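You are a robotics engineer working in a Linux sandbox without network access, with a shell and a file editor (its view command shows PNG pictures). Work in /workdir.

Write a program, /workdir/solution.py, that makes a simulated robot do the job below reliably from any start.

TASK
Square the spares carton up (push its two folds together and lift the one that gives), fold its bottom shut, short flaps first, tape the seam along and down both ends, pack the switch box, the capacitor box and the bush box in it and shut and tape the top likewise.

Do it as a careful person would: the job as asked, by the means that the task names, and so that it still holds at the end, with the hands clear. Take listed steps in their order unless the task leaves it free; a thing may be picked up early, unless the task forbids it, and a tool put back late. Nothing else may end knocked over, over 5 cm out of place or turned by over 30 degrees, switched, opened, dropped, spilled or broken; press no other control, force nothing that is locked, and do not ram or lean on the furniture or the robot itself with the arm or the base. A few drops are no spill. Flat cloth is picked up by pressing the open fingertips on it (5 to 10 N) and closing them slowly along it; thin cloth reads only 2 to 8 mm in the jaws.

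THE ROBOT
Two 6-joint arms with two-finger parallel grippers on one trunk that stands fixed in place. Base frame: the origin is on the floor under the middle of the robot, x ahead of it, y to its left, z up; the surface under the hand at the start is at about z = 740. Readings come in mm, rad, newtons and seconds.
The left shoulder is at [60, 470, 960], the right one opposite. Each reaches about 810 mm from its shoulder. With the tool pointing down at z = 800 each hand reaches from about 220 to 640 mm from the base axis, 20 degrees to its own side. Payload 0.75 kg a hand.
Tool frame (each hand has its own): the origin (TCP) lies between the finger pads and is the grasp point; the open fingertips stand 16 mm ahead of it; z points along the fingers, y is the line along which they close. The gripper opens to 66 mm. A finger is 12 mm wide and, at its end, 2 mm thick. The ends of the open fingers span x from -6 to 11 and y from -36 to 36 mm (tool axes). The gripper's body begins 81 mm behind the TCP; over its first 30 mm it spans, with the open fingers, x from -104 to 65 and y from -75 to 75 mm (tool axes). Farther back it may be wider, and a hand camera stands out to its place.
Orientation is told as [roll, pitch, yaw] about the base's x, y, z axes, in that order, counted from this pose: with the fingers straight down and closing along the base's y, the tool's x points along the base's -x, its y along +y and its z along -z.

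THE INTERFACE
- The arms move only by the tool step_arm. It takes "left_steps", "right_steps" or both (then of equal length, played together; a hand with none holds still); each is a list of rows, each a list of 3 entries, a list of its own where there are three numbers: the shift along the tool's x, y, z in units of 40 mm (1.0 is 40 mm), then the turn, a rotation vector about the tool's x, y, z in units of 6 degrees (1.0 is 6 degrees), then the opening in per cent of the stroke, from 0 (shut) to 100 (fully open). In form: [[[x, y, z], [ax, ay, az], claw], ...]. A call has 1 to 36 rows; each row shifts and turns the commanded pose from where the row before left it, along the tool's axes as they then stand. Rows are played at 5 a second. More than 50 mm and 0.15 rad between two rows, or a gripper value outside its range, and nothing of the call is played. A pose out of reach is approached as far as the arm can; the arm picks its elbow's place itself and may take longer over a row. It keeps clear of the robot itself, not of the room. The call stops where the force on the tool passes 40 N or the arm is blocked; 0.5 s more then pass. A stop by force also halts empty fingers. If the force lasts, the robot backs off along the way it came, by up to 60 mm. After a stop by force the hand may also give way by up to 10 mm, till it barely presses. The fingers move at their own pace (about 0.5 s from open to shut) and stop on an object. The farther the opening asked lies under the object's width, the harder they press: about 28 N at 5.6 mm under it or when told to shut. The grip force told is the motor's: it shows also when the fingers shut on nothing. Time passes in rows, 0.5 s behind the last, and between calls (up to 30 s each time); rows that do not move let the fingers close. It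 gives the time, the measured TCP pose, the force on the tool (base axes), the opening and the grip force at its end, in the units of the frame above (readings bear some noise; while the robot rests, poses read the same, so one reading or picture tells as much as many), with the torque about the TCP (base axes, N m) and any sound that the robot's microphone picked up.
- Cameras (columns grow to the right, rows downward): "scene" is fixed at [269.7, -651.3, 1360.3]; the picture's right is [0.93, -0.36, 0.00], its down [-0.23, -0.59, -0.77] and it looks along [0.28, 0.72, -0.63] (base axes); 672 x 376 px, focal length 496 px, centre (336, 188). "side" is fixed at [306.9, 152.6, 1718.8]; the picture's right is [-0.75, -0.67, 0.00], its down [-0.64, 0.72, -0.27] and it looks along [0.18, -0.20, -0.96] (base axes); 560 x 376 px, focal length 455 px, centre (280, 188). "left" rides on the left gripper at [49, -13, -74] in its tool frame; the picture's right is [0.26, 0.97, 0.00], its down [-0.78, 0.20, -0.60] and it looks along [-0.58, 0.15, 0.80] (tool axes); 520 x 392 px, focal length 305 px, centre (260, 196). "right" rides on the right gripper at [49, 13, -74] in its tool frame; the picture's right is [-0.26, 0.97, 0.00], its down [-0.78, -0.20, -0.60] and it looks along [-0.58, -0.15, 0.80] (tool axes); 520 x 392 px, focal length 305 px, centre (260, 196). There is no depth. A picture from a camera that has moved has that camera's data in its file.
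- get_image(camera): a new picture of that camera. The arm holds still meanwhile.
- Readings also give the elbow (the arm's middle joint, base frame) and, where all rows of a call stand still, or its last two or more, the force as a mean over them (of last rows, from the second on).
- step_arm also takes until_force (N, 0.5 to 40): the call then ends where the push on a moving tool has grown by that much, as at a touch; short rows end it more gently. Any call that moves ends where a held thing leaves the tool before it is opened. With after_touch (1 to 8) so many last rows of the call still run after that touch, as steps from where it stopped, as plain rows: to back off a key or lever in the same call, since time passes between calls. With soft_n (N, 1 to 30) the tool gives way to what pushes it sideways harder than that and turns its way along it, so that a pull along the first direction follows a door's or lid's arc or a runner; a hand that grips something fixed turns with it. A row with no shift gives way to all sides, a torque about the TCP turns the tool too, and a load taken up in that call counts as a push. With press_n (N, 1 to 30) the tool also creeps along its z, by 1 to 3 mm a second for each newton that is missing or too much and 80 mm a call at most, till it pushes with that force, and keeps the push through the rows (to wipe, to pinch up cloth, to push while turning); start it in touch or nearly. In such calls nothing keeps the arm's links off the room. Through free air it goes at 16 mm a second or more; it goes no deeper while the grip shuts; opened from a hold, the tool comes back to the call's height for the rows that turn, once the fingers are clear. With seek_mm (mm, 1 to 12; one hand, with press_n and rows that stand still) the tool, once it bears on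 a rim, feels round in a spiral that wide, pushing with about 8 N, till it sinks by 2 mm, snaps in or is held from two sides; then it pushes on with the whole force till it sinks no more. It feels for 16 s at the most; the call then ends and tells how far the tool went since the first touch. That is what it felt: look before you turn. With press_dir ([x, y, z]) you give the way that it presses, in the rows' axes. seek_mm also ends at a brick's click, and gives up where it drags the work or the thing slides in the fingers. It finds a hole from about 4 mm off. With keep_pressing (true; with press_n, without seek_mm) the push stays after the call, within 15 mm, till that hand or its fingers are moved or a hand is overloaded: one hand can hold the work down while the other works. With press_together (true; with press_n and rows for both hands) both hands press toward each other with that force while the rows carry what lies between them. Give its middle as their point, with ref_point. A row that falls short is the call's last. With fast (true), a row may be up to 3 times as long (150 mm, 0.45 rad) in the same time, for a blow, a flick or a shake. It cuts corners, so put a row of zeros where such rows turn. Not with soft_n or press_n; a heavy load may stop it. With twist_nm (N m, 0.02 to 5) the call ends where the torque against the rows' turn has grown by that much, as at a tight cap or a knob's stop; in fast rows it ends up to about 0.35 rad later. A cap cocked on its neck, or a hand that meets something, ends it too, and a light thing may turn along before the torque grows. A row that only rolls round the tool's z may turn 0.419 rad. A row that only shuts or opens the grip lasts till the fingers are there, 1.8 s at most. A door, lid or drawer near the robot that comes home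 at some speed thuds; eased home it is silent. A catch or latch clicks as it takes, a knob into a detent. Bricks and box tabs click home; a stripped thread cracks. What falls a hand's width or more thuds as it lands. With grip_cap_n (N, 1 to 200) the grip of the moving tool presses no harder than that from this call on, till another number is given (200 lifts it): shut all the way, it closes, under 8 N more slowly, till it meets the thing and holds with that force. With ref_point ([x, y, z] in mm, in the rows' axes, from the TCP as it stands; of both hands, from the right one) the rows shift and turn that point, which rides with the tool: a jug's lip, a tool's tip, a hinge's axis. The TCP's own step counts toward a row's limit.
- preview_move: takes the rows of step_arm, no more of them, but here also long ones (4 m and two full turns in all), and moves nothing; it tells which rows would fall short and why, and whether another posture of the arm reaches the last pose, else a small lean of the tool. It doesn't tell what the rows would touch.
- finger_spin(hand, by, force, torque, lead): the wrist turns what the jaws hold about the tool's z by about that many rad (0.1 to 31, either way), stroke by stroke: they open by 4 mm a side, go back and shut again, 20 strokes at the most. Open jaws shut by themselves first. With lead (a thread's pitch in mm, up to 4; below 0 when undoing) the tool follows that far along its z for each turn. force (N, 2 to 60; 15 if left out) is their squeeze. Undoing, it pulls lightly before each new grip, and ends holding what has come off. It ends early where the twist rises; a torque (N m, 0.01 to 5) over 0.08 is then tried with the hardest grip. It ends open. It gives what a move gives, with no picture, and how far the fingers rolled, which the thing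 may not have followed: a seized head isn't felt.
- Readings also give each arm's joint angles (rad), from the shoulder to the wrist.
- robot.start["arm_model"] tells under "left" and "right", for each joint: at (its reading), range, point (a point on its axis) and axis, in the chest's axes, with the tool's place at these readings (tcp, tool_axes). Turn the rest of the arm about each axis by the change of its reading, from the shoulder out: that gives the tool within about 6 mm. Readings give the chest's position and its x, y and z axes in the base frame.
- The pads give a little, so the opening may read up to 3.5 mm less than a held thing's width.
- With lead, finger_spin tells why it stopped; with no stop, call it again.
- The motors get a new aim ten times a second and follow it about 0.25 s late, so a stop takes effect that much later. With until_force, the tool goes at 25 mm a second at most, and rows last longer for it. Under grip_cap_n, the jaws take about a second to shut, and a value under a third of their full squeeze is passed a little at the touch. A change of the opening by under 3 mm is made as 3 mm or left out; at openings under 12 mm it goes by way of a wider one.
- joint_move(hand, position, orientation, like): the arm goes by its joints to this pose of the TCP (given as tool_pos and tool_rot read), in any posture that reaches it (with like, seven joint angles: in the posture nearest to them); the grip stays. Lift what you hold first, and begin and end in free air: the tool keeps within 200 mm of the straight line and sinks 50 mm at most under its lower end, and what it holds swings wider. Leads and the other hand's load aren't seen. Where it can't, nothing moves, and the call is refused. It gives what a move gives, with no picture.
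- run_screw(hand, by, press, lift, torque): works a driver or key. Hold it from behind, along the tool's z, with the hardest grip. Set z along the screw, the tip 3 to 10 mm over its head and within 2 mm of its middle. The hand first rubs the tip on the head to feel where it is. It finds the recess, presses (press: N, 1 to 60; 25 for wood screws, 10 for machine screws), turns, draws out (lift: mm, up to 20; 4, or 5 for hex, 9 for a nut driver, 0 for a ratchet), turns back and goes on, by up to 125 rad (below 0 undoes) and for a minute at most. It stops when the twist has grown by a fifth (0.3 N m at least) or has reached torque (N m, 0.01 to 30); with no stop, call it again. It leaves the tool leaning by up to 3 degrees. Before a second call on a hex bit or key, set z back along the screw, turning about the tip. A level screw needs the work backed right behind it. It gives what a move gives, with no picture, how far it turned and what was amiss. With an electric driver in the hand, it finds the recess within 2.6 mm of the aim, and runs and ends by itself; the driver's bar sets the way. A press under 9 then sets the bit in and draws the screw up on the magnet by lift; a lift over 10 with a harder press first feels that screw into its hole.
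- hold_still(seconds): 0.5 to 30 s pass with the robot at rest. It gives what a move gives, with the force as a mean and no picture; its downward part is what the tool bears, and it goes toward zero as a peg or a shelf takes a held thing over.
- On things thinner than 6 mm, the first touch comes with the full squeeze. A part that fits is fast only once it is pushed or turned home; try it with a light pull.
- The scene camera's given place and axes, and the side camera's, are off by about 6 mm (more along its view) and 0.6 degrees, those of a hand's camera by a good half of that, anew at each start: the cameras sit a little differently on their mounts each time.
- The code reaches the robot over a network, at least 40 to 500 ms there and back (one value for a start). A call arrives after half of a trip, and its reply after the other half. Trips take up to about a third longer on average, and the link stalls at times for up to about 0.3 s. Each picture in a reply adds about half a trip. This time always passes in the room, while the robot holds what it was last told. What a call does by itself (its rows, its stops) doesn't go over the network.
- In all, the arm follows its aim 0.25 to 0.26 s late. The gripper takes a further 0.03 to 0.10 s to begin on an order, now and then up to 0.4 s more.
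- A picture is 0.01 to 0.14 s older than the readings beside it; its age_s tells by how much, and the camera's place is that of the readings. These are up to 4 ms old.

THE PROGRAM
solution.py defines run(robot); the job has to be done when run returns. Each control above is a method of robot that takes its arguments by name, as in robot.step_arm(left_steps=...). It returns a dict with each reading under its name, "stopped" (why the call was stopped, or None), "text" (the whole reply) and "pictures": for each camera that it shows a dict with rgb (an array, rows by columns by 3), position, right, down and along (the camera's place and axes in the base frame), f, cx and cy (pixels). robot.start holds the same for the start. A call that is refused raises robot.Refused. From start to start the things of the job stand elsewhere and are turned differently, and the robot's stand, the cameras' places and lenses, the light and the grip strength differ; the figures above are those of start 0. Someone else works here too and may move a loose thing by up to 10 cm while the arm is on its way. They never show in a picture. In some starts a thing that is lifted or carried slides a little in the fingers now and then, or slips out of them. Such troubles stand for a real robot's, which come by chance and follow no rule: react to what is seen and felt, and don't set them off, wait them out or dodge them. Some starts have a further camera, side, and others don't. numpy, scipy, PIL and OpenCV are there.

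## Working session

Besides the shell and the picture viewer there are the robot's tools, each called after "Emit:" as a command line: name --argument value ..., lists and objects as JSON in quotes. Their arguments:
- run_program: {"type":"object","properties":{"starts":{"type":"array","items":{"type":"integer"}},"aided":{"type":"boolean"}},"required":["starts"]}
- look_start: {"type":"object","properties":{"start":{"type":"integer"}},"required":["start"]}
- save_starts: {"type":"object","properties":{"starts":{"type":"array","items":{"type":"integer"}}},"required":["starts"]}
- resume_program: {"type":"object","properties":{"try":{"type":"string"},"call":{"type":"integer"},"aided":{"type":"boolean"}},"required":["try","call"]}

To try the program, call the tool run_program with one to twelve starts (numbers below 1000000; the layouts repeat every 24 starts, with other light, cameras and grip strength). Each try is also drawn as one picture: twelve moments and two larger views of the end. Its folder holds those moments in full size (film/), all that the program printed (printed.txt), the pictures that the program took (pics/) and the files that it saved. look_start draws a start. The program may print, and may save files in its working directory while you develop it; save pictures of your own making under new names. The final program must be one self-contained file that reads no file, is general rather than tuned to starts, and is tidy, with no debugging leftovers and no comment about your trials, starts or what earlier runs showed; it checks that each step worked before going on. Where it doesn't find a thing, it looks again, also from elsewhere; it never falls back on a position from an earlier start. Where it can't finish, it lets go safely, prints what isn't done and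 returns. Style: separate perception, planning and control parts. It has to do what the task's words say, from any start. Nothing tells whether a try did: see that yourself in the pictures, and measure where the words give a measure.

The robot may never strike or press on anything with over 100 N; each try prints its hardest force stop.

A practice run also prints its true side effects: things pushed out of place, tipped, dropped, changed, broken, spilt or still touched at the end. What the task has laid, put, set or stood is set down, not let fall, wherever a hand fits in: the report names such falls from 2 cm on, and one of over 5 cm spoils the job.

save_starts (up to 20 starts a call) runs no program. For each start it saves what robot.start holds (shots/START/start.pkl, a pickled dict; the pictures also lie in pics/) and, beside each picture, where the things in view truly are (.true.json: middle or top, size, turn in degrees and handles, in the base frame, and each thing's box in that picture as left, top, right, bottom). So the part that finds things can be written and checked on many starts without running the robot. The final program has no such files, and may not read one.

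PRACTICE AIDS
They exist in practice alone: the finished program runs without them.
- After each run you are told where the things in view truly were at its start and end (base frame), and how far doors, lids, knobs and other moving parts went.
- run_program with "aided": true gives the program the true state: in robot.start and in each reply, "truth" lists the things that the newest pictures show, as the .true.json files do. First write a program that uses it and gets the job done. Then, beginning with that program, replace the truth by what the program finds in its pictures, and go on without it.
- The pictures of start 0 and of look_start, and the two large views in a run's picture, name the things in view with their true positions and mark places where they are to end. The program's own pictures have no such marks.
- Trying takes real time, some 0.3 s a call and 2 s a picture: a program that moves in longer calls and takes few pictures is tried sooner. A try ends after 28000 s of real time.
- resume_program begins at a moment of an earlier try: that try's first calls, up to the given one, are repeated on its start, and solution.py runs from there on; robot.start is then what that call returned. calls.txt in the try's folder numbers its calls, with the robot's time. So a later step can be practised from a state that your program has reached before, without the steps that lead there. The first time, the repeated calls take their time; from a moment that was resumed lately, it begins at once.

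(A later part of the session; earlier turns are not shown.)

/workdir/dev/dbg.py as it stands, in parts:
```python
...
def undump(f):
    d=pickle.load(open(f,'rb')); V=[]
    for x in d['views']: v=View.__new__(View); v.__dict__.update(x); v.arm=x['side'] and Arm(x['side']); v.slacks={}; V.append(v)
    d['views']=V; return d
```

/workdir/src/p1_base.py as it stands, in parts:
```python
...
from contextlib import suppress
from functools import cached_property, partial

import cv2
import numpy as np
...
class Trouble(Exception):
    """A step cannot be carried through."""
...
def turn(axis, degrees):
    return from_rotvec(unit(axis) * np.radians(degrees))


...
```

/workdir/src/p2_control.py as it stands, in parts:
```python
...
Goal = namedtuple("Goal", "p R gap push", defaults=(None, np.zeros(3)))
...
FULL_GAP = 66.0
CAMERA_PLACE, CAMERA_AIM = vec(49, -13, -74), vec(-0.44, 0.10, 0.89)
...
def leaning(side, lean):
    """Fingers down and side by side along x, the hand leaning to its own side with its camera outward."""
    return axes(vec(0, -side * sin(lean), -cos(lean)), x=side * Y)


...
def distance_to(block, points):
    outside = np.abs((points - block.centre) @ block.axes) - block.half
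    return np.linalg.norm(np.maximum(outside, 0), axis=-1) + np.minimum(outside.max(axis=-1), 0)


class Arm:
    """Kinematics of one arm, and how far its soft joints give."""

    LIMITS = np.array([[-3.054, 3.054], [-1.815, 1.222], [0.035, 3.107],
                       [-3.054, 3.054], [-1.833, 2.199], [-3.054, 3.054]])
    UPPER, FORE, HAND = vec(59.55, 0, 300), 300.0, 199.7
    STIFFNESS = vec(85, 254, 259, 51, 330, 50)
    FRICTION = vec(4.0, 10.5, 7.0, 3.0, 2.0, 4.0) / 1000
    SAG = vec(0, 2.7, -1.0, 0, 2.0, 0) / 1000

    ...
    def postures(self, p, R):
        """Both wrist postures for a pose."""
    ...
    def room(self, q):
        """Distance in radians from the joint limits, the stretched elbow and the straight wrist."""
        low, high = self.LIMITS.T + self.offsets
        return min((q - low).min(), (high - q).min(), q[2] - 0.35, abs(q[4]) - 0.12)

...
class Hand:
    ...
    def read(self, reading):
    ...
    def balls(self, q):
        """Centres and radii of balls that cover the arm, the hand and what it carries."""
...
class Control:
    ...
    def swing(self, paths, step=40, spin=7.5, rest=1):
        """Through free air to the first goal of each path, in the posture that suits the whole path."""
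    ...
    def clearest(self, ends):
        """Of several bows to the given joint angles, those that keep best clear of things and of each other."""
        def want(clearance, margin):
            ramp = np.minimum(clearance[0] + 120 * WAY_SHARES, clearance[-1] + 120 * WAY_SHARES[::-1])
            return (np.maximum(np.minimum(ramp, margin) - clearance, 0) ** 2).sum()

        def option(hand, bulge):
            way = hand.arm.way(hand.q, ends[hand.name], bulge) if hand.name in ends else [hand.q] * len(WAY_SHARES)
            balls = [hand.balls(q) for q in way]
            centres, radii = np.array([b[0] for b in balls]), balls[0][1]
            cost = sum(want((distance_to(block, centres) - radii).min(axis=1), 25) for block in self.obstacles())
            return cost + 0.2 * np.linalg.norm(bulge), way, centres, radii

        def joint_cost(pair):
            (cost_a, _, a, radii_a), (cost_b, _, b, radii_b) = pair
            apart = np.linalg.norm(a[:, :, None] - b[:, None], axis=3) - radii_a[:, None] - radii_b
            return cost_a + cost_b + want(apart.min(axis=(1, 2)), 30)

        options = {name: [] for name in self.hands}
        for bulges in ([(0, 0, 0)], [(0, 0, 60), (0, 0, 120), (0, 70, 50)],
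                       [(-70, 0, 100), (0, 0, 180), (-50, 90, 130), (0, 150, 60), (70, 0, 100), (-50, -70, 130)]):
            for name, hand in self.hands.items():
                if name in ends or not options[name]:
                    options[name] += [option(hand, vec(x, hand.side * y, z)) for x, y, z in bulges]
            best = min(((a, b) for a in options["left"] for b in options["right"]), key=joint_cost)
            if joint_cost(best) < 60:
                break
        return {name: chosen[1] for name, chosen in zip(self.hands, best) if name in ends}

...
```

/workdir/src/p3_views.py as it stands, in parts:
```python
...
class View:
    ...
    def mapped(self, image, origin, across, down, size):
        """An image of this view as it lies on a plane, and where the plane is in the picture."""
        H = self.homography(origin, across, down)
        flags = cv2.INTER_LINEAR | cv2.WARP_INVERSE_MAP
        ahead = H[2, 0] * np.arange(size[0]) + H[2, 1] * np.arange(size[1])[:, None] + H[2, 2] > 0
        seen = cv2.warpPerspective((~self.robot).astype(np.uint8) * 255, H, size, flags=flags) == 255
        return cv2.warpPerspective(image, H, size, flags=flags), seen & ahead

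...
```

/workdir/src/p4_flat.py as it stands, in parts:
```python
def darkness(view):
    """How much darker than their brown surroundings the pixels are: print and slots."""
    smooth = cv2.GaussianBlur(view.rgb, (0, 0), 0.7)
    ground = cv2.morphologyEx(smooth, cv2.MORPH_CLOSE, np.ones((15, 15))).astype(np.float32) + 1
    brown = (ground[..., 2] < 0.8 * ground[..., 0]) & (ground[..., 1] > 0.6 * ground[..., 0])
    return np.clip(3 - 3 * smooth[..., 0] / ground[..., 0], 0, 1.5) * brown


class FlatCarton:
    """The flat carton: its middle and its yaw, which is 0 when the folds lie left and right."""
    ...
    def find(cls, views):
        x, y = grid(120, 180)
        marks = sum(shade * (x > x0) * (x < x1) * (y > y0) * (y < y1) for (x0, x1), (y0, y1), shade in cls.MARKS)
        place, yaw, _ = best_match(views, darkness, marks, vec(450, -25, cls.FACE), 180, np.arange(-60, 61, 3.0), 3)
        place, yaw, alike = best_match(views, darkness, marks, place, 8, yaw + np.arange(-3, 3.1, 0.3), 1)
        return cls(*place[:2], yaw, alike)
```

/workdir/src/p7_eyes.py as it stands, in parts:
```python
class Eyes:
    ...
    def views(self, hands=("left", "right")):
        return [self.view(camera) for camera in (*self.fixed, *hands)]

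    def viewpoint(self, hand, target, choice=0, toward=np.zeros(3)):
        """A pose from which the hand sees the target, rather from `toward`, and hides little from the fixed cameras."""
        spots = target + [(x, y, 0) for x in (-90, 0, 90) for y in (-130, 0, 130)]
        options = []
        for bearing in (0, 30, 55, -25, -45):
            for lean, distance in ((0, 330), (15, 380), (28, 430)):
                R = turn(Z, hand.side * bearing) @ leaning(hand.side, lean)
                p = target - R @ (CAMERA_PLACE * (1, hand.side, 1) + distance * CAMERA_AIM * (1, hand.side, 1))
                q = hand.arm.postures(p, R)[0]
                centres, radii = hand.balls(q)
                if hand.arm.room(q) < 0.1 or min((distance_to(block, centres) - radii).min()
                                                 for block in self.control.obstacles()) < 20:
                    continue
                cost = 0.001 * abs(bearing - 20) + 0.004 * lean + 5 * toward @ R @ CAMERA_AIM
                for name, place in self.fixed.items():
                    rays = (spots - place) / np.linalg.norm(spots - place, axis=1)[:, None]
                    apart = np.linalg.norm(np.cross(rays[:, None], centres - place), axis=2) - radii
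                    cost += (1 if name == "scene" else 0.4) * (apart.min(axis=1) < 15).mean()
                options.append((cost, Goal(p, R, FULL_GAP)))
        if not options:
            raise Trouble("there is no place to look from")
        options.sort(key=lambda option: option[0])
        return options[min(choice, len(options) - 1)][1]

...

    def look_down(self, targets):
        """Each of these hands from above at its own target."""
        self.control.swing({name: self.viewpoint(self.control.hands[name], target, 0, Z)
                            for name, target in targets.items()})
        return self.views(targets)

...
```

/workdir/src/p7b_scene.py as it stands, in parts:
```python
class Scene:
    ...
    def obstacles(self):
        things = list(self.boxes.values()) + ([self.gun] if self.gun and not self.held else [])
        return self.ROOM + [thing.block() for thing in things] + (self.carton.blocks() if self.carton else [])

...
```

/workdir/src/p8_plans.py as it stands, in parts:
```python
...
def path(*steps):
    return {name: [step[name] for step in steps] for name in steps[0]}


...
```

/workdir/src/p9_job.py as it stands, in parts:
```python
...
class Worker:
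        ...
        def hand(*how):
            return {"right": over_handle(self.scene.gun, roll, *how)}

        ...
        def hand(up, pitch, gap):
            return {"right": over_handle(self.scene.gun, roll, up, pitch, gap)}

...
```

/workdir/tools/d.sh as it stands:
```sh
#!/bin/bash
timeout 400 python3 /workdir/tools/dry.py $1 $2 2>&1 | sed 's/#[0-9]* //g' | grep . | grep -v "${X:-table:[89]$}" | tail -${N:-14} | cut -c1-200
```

```bash
cd /workdir; cat src/p3_views.py; ls runs/071_start6/obs; head -30 runs/071_start6/log.txt | cut -c1-160
```

```text
# ---------------------------------------------------------------------------
# Perception: pictures, and where the cameras and the arms truly are.
# ---------------------------------------------------------------------------

TABLE = 740.0
EDGE_FLOOR = 0.038


class View:
    """One picture. `place` and `axes` (right, down, along) follow the calibration."""

    def __init__(self, camera, picture, hand=None):
        self.camera, self.rgb = camera, np.ascontiguousarray(picture["rgb"], np.uint8)
        self.f, self.centre = picture["f"], vec(picture["cx"], picture["cy"]) - 0.5
        self.place = vec(*picture["position"])
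        self.axes = Rotation.from_matrix(np.transpose([picture[k] for k in ("right", "down", "along")])).as_matrix()
        self.arm, self.slacks = hand and hand.arm, {}
        self.joints = hand and hand.read_joints
        p, R = self.arm.pose(self.joints) if hand else (np.zeros(3), np.eye(3))
        self.mounted = R.T @ (self.place - p), R.T @ self.axes

    def correct(self, errors):
        """Errors: shift and turn of the camera on its mount, then the offsets of its arm's joints."""
        p, R = self.arm.pose(self.joints + errors[6:]) if self.arm else (np.zeros(3), np.eye(3))
        self.place = p + R @ (self.mounted[0] + errors[:3])
        self.axes = R @ from_rotvec(errors[3:6]) @ self.mounted[1]
        return self

    def project(self, points):
        local = (points - self.place) @ self.axes
        return self.centre + self.f * local[..., :2] / np.maximum(local[..., 2:], 1)

    def rays(self, pixels):
        flat = (pixels - self.centre) / self.f
        return flat @ self.axes[:, :2].T + self.axes[:, 2]

    def on_level(self, pixels, z):
        rays = self.rays(pixels)
        return self.place + rays * (z - self.place[2]) / rays[..., 2:]

    def homography(self, origin, across, down):
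        """From the pixels of a map, which lies at `origin` with these steps, to the picture's."""
        K = np.array([[self.f, 0, self.centre[0]], [0, self.f, self.centre[1]], [0, 0, 1]])
        return K @ self.axes.T @ np.column_stack([across, down, origin - self.place])

    def mapped(self, image, origin, across, down, size):
        """An image of this view as it lies on a plane, and where the plane is in the picture."""
        H = self.homography(origin, across, down)
        flags = cv2.INTER_LINEAR | cv2.WARP_INVERSE_MAP
        ahead = H[2, 0] * np.arange(size[0]) + H[2, 1] * np.arange(size[1])[:, None] + H[2, 2] > 0
        seen = cv2.warpPerspective((~self.robot).astype(np.uint8) * 255, H, size, flags=flags) == 255
        return cv2.warpPerspective(image, H, size, flags=flags), seen & ahead

    @cached_property
    def robot(self):
        """Where the picture shows large dark grey parts."""
        smooth = cv2.GaussianBlur(self.rgb, (0, 0), 1).astype(float)
        top, low = smooth.max(axis=2), smooth.min(axis=2)
        dark = ((top - low < 0.27 * top + 4) & (top < 110) | (top < 32)).astype(np.uint8)
        size = 9 if self.arm else 5
        return cv2.dilate(cv2.morphologyEx(dark, cv2.MORPH_OPEN, np.ones((size, size))), np.ones((7, 7))) > 0

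    @cached_property
    def edges(self):
        """For each of twelve directions, how surely an edge runs that way through each pixel (0 to 1)."""
        image, (x, y) = np.log(self.rgb.astype(np.float32) + 14), np.meshgrid(*[np.arange(-5.0, 6)] * 2)
        energy = []
        for angle in range(0, 180, 15):
            along, across = x * cos(angle) + y * sin(angle), y * cos(angle) - x * sin(angle)
            kernel = across * np.exp(-along ** 2 / 15 - across ** 2 / 1.8)
            kernel[np.abs(kernel) < 0.03] = 0
            energy.append(cv2.transform(cv2.filter2D(image, -1, kernel / (kernel * across).sum()) ** 2, np.ones((1, 3))))
        return np.array(energy) / (cv2.dilate(np.max(energy, axis=0), np.ones((5, 5))) + EDGE_FLOOR ** 2)

    def evidence(self, slack):
        """By how much the edges, seen within about `slack` mm, stand out from those around."""
        def blurred(image, width):
            for _ in range(3):
                image = cv2.blur(image, (2 * round(width) + 1,) * 2)
            return image

        if slack not in self.slacks:
            width = max(0.6, slack * self.f / (280 if self.arm else 880))
            self.slacks[slack] = np.float32(np.hypot(width, 0.8)) * np.array([
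                cv2.GaussianBlur(image, (0, 0), width) - blurred(image, 2.5 * width + 4) for image in self.edges])
        return self.slacks[slack]

    def crossing(self, points, tangents):
        """For edges through these points: their pixels, which of the twelve directions they take, and their normals."""
        pixels = self.project(points)
        run = self.project(points + tangents) - pixels
        angle = np.arctan2(run[:, 1], run[:, 0])
        return pixels, np.round(angle * 12 / np.pi) % 12, np.column_stack([-np.sin(angle), np.cos(angle)])

    def support(self, points, tangents, slack, shifts=np.zeros((1, 3))):
        """The evidence for edges through these points along the tangents, for each shift of them."""
        columns, rows = np.moveaxis(self.project(points + shifts[:, None]), 2, 0)
        where = (self.crossing(points, tangents)[1] + 0 * rows, rows, columns)
        return ndimage.map_coordinates(self.evidence(slack), where, order=int(len(shifts) == 1)).sum(axis=1)

    def nearest_edges(self, points, tangents, slack):
        """Across each edge: its normal in pixels a mm, how many mm off the picture has it, and how surely."""
        pixels, direction, normals = self.crossing(points, tangents)
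        scale = self.f / np.maximum((points - self.place) @ self.axes[:, 2], 120)[:, None]
        offsets = np.linspace(-2 * slack, 2 * slack, 41)
        columns, rows = np.moveaxis(pixels + offsets[:, None, None] * normals * scale, 2, 0)
        strength = ndimage.map_coordinates(self.edges, (direction + 0 * rows, rows, columns), order=1)
        best = (strength * np.exp(-0.3 * (offsets[:, None] / slack) ** 2)).argmax(axis=0)
        return normals / scale, offsets[best], strength[best, np.arange(len(best))]

    def shows(self, points):
        return ndimage.map_coordinates(~self.robot, self.project(points).T[::-1], order=0)

    def coloured(self, hues, saturation):
        hue, vivid, bright = np.moveaxis(cv2.cvtColor(cv2.GaussianBlur(self.rgb, (0, 0), 0.6), cv2.COLOR_RGB2HSV), 2, 0)
        return ((2.0 * hue - hues[0]) % 360 <= hues[1] - hues[0]) & (vivid > 255 * saturation) & (bright > 35)


def table_features(view):
    """Features of the picture as laid on the table: places there, turns, descriptors and pixels."""
    origin, across, down = vec(720, 420, TABLE + 5), -Y / 1.2, -X / 1.2
    grey, seen = view.mapped(cv2.cvtColor(view.rgb, cv2.COLOR_RGB2GRAY), origin, across, down, (1010, 580))
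    mask = cv2.erode(seen.astype(np.uint8), np.ones((7, 7)))
    points, descriptors = cv2.SIFT_create(contrastThreshold=0.008).detectAndCompute(grey, mask)
    if len(points) < 2:
        return None
    best = np.argsort([-point.response for point in points])[:1500]
    places = np.array([points[i].pt for i in best]) - 0.25
    pixels = cv2.perspectiveTransform(places[None], view.homography(origin, across, down))[0]
    return places, np.array([points[i].angle for i in best]), descriptors[best], pixels


def matched_pixels(a, b):
    """The pixels at which two pictures show the same spots of the table top."""
    pairs = np.array([(first.queryIdx, first.trainIdx) for first, second in cv2.BFMatcher().knnMatch(a[2], b[2], k=2)
                      if first.distance < 0.78 * second.distance], int).reshape(-1, 2)
    i, j = pairs.T
    near = (np.linalg.norm(a[0][i] - b[0][j], axis=1) < 150) & (np.abs(wrap(a[1][i] - b[1][j])) < 25)
    i, j = i[near], j[near]
    agree = cv2.findHomography(a[0][i], b[0][j], cv2.RANSAC, 5.0)[1] if len(i) >= 12 else None
    if agree is None or agree.sum() < 10:
        return None
    return a[3][i[agree[:, 0] > 0]], b[3][j[agree[:, 0] > 0]]


class Calibration:
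    """Joint offsets and camera mounts, from spots of the table top that several pictures show."""

    FIXED_SPREAD = vec(6, 6, 6, 0.01, 0.01, 0.01)
    HAND_SPREAD = vec(4.5, 2.5, 4.5, 0.004, 0.004, 0.004, 0.01, 0.009, 0.005, 0.04, 0.025, 0.03)

    def __init__(self, views):
        self.views = views
        spreads = {view.camera: self.HAND_SPREAD if view.arm else self.FIXED_SPREAD for view in views}
        ends = np.cumsum([len(spread) for spread in spreads.values()])
        self.slices = {name: slice(end - len(spreads[name]), end) for name, end in zip(spreads, ends)}
        self.spread = np.concatenate(list(spreads.values()))
        self.values = np.zeros(len(self.spread))
        features = [table_features(view) for view in views]
        self.pairs = [(views[i], views[j], *pixels) for i in range(len(views)) for j in range(i)
                      if features[i] and features[j] and (pixels := matched_pixels(features[i], features[j]))]

    def errors(self, camera):
        return (self.values * self.spread)[self.slices[camera]]

    def misses(self, values, level):
        """For each match, in pixels: how far the rays miss each other, and their meeting its expected level."""
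        self.values = values
        for view in self.views:
            view.correct(self.errors(view.camera))
        out = []
        for a, b, pixels_a, pixels_b in self.pairs:
            on_a, on_b = a.on_level(pixels_a, TABLE), b.on_level(pixels_b, TABLE)
            height, doubt = level(on_a)
            slope_a, slope_b = ((on - view.place)[:, :2] / (TABLE - view.place[2]) for on, view in ((on_a, a), (on_b, b)))
            parallax = slope_a - slope_b
            miss = (on_a - on_b)[:, :2] + parallax * height[:, None]
            size = np.linalg.norm(parallax, axis=1) + 1e-6
            grain = np.hypot(*(np.linalg.norm(on - view.place, axis=1) / view.f for on, view in ((on_a, a), (on_b, b))))
            out.append(np.column_stack([(miss[:, 0] * parallax[:, 1] - miss[:, 1] * parallax[:, 0]) / size / grain,
                                        (miss * parallax).sum(axis=1) / size / np.hypot(grain, size * doubt / 0.3)]))
        return np.vstack(out)

    def solve(self, level, scales):
        """`level` gives the expected height over the table at given places, and its doubt."""
        share = np.concatenate([np.full(len(pair[2]), 1 / max(len(pair[2]), 25)) for pair in self.pairs])
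        for scale in scales:
            values = self.values
            miss = self.misses(values, level)
            J = np.array([(self.misses(values + 0.01 * step, level) - miss).ravel() / 0.01
                          for step in np.eye(len(values))])
            weight = np.repeat(share / (1 + (miss ** 2).sum(axis=1) / scale ** 2), 2) / (0.4 * scale) ** 2
            self.values = values - np.linalg.solve((J * weight) @ J.T + np.eye(len(values)),
                                                   (J * weight) @ miss.ravel() + values)
        return np.median(np.linalg.norm(self.misses(self.values, level), axis=1))


def any_level(places):
    return np.full(len(places), 5.0), np.full(len(places), 6.0)
031_survey.pkl
036_look.pkl
041_look.pkl
046_look.pkl
#1 3s |l [401 83 1003] e[-3 1 1] F[-4 3 -1] |r [406 -83 1002] e[3 -1 0] F[-2 -2 0] || [472 -9 717] y1 w[100 2 1] a2 B[0 0 0 -] T[0 0 0 -]
#4 8s |l [485 214 914] e[0 0 -2] F[3 -1 -2] |r [487 -211 913] e[2 2 -4] F[3 1 -2] || [472 -12 710] y1 w[100 2 1] a2 B[0 0 0 -] T[0 0 0 -]
#7 14s |l [278 243 948] e[0 1 -1] F[2 -1 -1] |r [281 -244 947] e[3 -2 -2] F[3 1 -1] || [472 -29 743] y-4 w[99 -2 -10] a2 B[0 0 0 -0] T[- 0 - -0]
#10 20s |l [240 162 948] e[-1 0 -2] F[0 0 1] |r [241 -163 947] e[1 -1 -3] F[0 1 1] || [472 -23 746] y1 w[100 2 0] a2 B[0 0 0 -0] T[- - 0 -0]
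#13 25s |l [247 82 919] e[-1 4 -4] F[0 3 1] |r [246 -81 917] e[-1 -3 -6] F[-2 -3 1] || [469 -19 732] y-7 w[98 3 -20] a2 B[0 0 0 -0] T[0 0 0 -]
#16 30s |l [531 137 970] e[1 2 2] F[-6 4 -2] |r [531 -136 966] e[2 0 -2] F[-4 -2 0] || [469 -19 732] y-7 w[98 3 -20] a2 B[0 0 0 -0] T[0 0 0 -]
#19 33s |l [486 151 903] e[0 1 1] F[0 0 2] |r [486 -149 901] e[1 1 -1] F[-2 -1 1] || [472 -9 717] y1 w[100 2 1] a2 B[0 0 0 -] T[0 0 0 -]
#22 36s |l [504 354 959] e[0 2 0] F[4 -1 0] |r [433 -443 957] e[3 3 -3] F[4 1 0] || [472 -9 717] y1 w[100 2 1] a2 B[0 0 0 -] T[0 0 0 -]
#27 39s |l [483 134 966] e[-2 -2 1] F[-5 4 -1] |r [274 -258 945] e[4 0 -2] F[3 0 0] || [469 -19 732] y-7 w[98 3 -20] a2 B[0 0 0 -0] T[0 0 0 -]
CAL gauge [-265.6  -21.1    0. ] 46.7
#32 64s |l [41 39 964] e[-2 -1 0] F[0 -2 1] |r [96 -192 960] e[2 -2 -4] F[0 -2 -2] || [214 -52 736] y41 w[69 70 -19] a2 B[0 0 0 -0] T[- - - -]
#37 67s |l [-31 86 948] e[-1 1 1] F[-2 -3 1] |r [118 -85 957] e[1 -2 -3] F[0 -3 -2] || [202 -63 713] y24 w[56 53 -64] a2 B[0 0 0 -0] T[- - - -]
#42 72s |l [317 105 963] e[-1 2 -2] F[-3 4 0] |r [143 -120 956] e[2 -3 -4] F[-1 -2 0] || [203 -47 726] y40 w[65 73 -21] a2 B[0 0 0 -0] T[0 0 0 -]
FAILED   File "/workdir/dev/job.py", line 86, in go
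    if not run: S.survey()
                ~~~~~~~~^^
  File "/workdir/dev/job.py", line 30, in survey
    s.eyes.survey=survey; Scene.survey(s); del s.eyes.survey
                          ~~~~~~~~~~~~^^^
  File "/workdir/src/p7b_scene.py", line 21, in survey
    self.look()
    ~~~~~~~~~^^
  File "/workdir/dev/job.py", line 43, in look
    Scene.look(s)
    ~~~~~~~~~~^^^
  File "/workdir/src/p7b_scene.py", line 60, in look
    raise Trouble("the carton is not to be seen as it should be")
dbg.Trouble: the carton is not to be seen as it should be

CPU 25 MB 270
```

```bash
cd /workdir; cat > /tmp/t1.py <<'E'
import sys; sys.path.insert(0,'/workdir/dev')
import os; os.chdir('/tmp')
from dbg import *
import builtins
P=builtins.print
d=undump('/workdir/runs/071_start6/obs/031_survey.pkl'); V=d['views']
for v in V: P(v.camera,v.place)
P(d['keep']['cal'])
f=FlatCarton.find(V[:4]); P(f.middle,f.yaw,f.likeness)
for v in V[:4]:
    f=FlatCarton.find([v]); P(v.camera,f.middle,f.yaw,f.likeness)
E
python3 /tmp/t1.py; diff /tmp/src_bak1/p4_flat.py src/p4_flat.py; ls /tmp/src_bak1
```

```text
scene [ 315.3 -413.5 1536. ]
side [ 183.2  198.4 1644.1]
left [ 498.   207.  1023.7]
right [ 226.5 -313.8  984.5]
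scene [ 315.3 -413.5 1536. ]
side [ 183.2  198.4 1644.1]
left [ 528.   404.8 1031.5]
right [ 424.9 -489.6 1019.9]
{'left': array([ 1.3, -4.4, -6.2,  0. ,  0. ,  0. , -0. ,  0. , -0. ,  0. ,  0. , -0. ]), 'right': array([ 0.4,  0.8, -1.7, -0. ,  0. , -0. , -0. ,  0. , -0. ,  0. , -0. , -0. ]), 'scene': array([ 4.1,  6.5, -5.8, -0. , -0. ,  0. ]), 'side': array([ 2.4, -3.5, -8.9,  0. ,  0. ,  0. ])}
[206.7 -44.1 740. ] 47.699999999999996 0.28255394101142883
scene [ 297.1 -153.8  740. ] 60.3 0.28863421082496643
side [566.8 130.7 740. ] -8.400000000000002 0.30864256620407104
left [374.5 141.1 740. ] -47.1 0.3476446866989136
right [187.5 -21.9 740. ] 48.0 0.32193928956985474
6c6
<     return np.clip(1 - smooth[..., 0] / ground[..., 0], 0, 0.5) * brown
---
>     return np.clip(3 - 3 * smooth[..., 0] / ground[..., 0], 0, 1.5) * brown
27,51c27,31
<         maps = [view.mapped(darkness(view), vec(150, -400, cls.FACE), X, Y, (600, 750)) for view in views]
<         count = np.sum([seen for _, seen in maps], axis=0)
<         dark = (np.sum([image * seen for image, seen in maps], axis=0) / np.maximum(count, 1)).astype(np.float32)
<         rough = cls.match(dark, (300, 375), np.arange(-60, 61, 3.0), 3, 165)
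<         return cls.match(dark, rough.middle[:2] - (150, -400), rough.yaw + np.arange(-3, 3.1, 0.3), 1, 8)
< 
<     @classmethod
<     def match(cls, dark, around, yaws, step, reach):
<         """Slides the marks over the map of darkness, within `reach` mm of a place."""
<         marks = np.zeros((360, 240), np.float32)
<         across, along = np.meshgrid(np.arange(240) - 119.5, np.arange(360) - 179.5)
<         for (x0, x1), (y0, y1), shade in cls.MARKS:
<             marks[(across > x0) & (across < x1) & (along > y0) & (along < y1)] = shade
<         marks, dark = (cv2.GaussianBlur(image, (0, 0), step + 0.5) for image in (marks, dark))
<         marks = cv2.resize(marks, None, fx=1 / step, fy=1 / step, interpolation=cv2.INTER_AREA)
<         margin, best = reach // step, cls(0, 0, 0, -1)
<         size = np.array(marks.shape[::-1]) + 2 * margin
<         for yaw in yaws:
<             A = turn(Z, yaw)[:2, :2] * step
<             window = cv2.warpAffine(dark, np.column_stack([A, around - A @ (size - 1) / 2]), size.tolist(),
<                                     flags=cv2.INTER_LINEAR | cv2.WARP_INVERSE_MAP)
<             _, likeness, _, at = cv2.minMaxLoc(cv2.matchTemplate(window, marks, cv2.TM_CCOEFF_NORMED))
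<             if likeness > best.likeness:
<                 best = cls(*(around + A @ (np.array(at) - margin) + (150, -400)), yaw, likeness)
<         return best
---
>         x, y = grid(120, 180)
>         marks = sum(shade * (x > x0) * (x < x1) * (y > y0) * (y < y1) for (x0, x1), (y0, y1), shade in cls.MARKS)
>         place, yaw, _ = best_match(views, darkness, marks, vec(450, -25, cls.FACE), 180, np.arange(-60, 61, 3.0), 3)
>         place, yaw, alike = best_match(views, darkness, marks, place, 8, yaw + np.arange(-3, 3.1, 0.3), 1)
>         return cls(*place[:2], yaw, alike)
p1_base.py
p2_control.py
p3_views.py
p4_flat.py
p5_carton.py
p6_things.py
p7_eyes.py
p8_plans.py
p9_job.py
```

```bash
cd /workdir; cat >> /tmp/t1.py <<'E'
ims=[]
for v in V[:4]:
    im,seen=v.mapped(darkness(v).astype(np.float32),vec(150,-400,750),X,Y,(600,750)); rgb,_=v.mapped(v.rgb,vec(150,-400,750),X,Y,(600,750))
    ims.append(np.vstack([rgb,np.dstack([np.uint8(im*160),np.uint8(im*160),np.uint8(~seen*100)])]))
cv2.imwrite('/workdir/view/a.png',cv2.resize(np.hstack(ims),None,fx=.6,fy=.6)[...,::-1])
E
python3 /tmp/t1.py >/dev/null; cat /tmp/src_bak1/p4_flat.py | head -8
```

```text
def darkness(view):
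    """How much darker than their brown surroundings the pixels are: print and slots."""
    smooth = cv2.GaussianBlur(view.rgb, (0, 0), 0.7)
    ground = cv2.morphologyEx(smooth, cv2.MORPH_CLOSE, np.ones((15, 15))).astype(np.float32) + 1
    brown = (ground[..., 2] < 0.8 * ground[..., 0]) & (ground[..., 1] > 0.6 * ground[..., 0])
    return np.clip(1 - smooth[..., 0] / ground[..., 0], 0, 0.5) * brown
```

View /workdir/view/a.png

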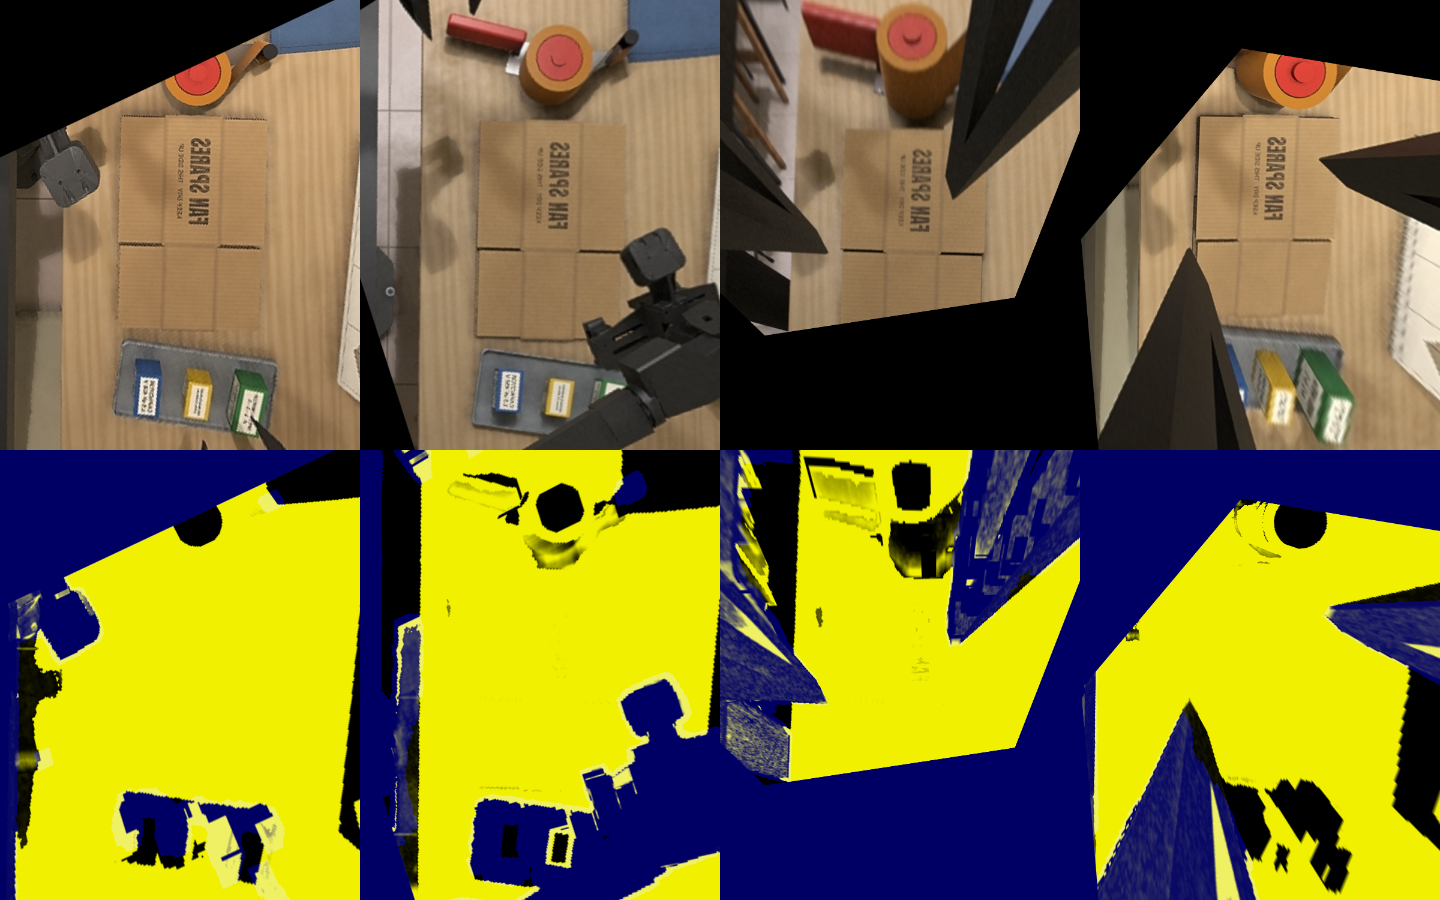

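```bash
cd /workdir; python3 - <<'E'
import re
p='src/p4_flat.py'; s=open(p).read()
s=s.replace("np.clip(3 - 3 * smooth[..., 0] / ground[..., 0], 0, 1.5)","np.clip(3 * (1 - smooth[..., 0] / ground[..., 0]), 0, 1.5)"); open(p,'w').write(s)
p='src/p7_eyes.py'; s=open(p).read()
a=s.index("    def viewpoint"); b=s.index("    def look_down")
s=s[:a]+'''    def viewpoints(self, hand, target, toward):
        """Poses from which the hand sees the target, with their costs and the balls that cover the arm there.

        Those are cheap that look from `toward` and hide little from the fixed cameras."""
        spots = target + [(x, y, 0) for x in (-90, 0, 90) for y in (-130, 0, 130)]
        options = []
        for azimuth, (lean, distance) in product((0, 30, 55, -25, -45), ((0, 330), (15, 380), (28, 430))):
            R = turn(Z, hand.side * azimuth) @ leaning(hand.side, lean)
            p = target - R @ ((CAMERA_PLACE + distance * CAMERA_AIM) * (1, hand.side, 1))
            q = hand.arm.postures(p, R)[0]
            centres, radii = hand.balls(q)
            clearance = min((distance_to(block, centres) - radii).min() for block in self.control.obstacles())
            if hand.arm.room(q) < 0.1 or clearance < 20:
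                continue
            cost = 0.001 * abs(azimuth - 20) + 0.004 * lean + 5 * toward @ R @ CAMERA_AIM
            for name, place in self.fixed.items():
                rays = (spots - place) / np.linalg.norm(spots - place, axis=1)[:, None]
                apart = np.linalg.norm(np.cross(rays[:, None], centres - place), axis=2) - radii
                cost += (1 if name == "scene" else 0.4) * (apart.min(axis=1) < 15).mean()
            options.append((cost, Goal(p, R, FULL_GAP), centres, radii))
        if not options:
            raise Trouble("there is no place to look from")
        return sorted(options, key=lambda option: option[0])

    def look_at(self, target, choice=0, toward=np.zeros(3)):
        """With both hands; the left one is rather on the side of `toward`, the right one opposite."""
        def cost(pair):
            (cost_a, _, *balls_a), (cost_b, _, *balls_b) = pair
            return cost_a + cost_b + max(35 - apart(*balls_a, *balls_b), 0)

        options = [self.viewpoints(hand, target, hand.side * toward) for hand in self.control.hands.values()]
        pair = min(product(*[each[min(choice, len(each) // 2):] for each in options]), key=cost)
        self.control.swing({name: option[1] for name, option in zip(self.control.hands, pair)})
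        return self.views()

'''+s[b:]
s=s.replace("self.viewpoint(self.control.hands[name], target, 0, Z)","self.viewpoints(self.control.hands[name], target, Z)[0][1]")
s=s.replace("                apart = np.linalg.norm(np.cross(rays[:, None], centres - place), axis=2) - radii\n                cost += (1 if name == \"scene\" else 0.4) * (apart.min(axis=1) < 15).mean()","                aside = np.linalg.norm(np.cross(rays[:, None], centres - place), axis=2) - radii\n                cost += (1 if name == \"scene\" else 0.4) * (aside.min(axis=1) < 15).mean()")
open(p,'w').write(s)
p='src/p2_control.py'; s=open(p).read()
s=s.replace('''class Arm:
''','''def apart(centres_a, radii_a, centres_b, radii_b):
    """The least gap between two sets of balls."""
    distances = np.linalg.norm(centres_a[..., None, :] - centres_b[..., None, :, :], axis=-1)
    return (distances - radii_a[:, None] - radii_b).min(axis=(-2, -1))


class Arm:
''',1)
s=s.replace('''            (cost_a, _, a, radii_a), (cost_b, _, b, radii_b) = pair
            apart = np.linalg.norm(a[:, :, None] - b[:, None], axis=3) - radii_a[:, None] - radii_b
            return cost_a + cost_b + want(apart.min(axis=(1, 2)), 30)
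''','''            (cost_a, _, *balls_a), (cost_b, _, *balls_b) = pair
            return cost_a + cost_b + want(apart(*balls_a, *balls_b), 30)
''')
s=s.replace('min(((a, b) for a in options["left"] for b in options["right"]), key=joint_cost)','min(product(*options.values()), key=joint_cost)')
open(p,'w').write(s)
p='src/p1_base.py'; s=open(p).read()
s=s.replace("from functools import cached_property, partial\n","from functools import cached_property, partial\nfrom itertools import product\n"); open(p,'w').write(s)
E
grep -n viewpoint dev/*.py | head; python3 /tmp/t1.py | tail -5; X='table:[89]$\|flap[23]$\|gun.table' N=70 timeout 500 tools/d.sh 6 0 | tail -32 | cut -c1-170
```

```text
[468.9 -17.1 740. ] 1.4999999999999973 0.9002347588539124
scene [469.  -25.1 740. ] 1.4999999999999973 0.8658847808837891
side [469. -18. 740.] 1.1999999999999975 0.8647155165672302
left [471.4 -13.9 740. ] 1.799999999999999 0.7651404738426208
right [465.3 -34.3 740. ] 0.5999999999999996 0.6699634790420532
STEP fold the long flaps from call 80 t172
Q 87 l.cam|r.cam:19
STEP turn the carton for taping from call 94 t208
STEP tape the seam from call 104 t226
Q 112 l.finger|flap2:-1 l.finger|flap3:-1
Q 116 r.gun|wall1:1
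Q 117 r.gun|wall1:1
Q 129 r.gun|wall0:-1 r.gun|flap0:-1
Q 130 r.gun|flap2:-1 r.gun|wall0:-1 r.gun|flap0:-1
STEP turn the carton to face the robot from call 144 t336
STEP lay the carton over from call 154 t354
STEP stand the carton up from call 166 t379
STEP spread the long flaps from call 179 t405
STEP spread the short flaps from call 189 t429
STEP pack the switch box from call 199 t453
Q 205 l.cam|flap3:8 l.d405|flap2:9
Q 206 l.cam|flap3:8 l.d405|flap2:9
STEP pack the capacitor box from call 212 t482
Q 218 l.cam|flap3:2 l.d405|flap2:4 l.cam|wall3:7
Q 219 l.cam|flap3:2 l.d405|flap2:4 l.cam|wall3:7
STEP pack the bush box from call 225 t511
Q 231 l.d405|flap2:-1 l.cam|flap3:2 l.cam|wall3:6
Q 232 l.d405|flap2:-1 l.cam|flap3:2 l.cam|wall3:6
STEP fold the short flaps from call 238 t540
STEP fold the long flaps from call 249 t572
Q 256 l.cam|r.cam:18
STEP turn the carton for taping from call 263 t608
STEP tape the seam from call 273 t627
Q 281 l.finger|flap2:-1 l.finger|flap3:-1
Q 285 r.gun|wall1:2
Q 293 l.rail|r.gun:25
took 734
```

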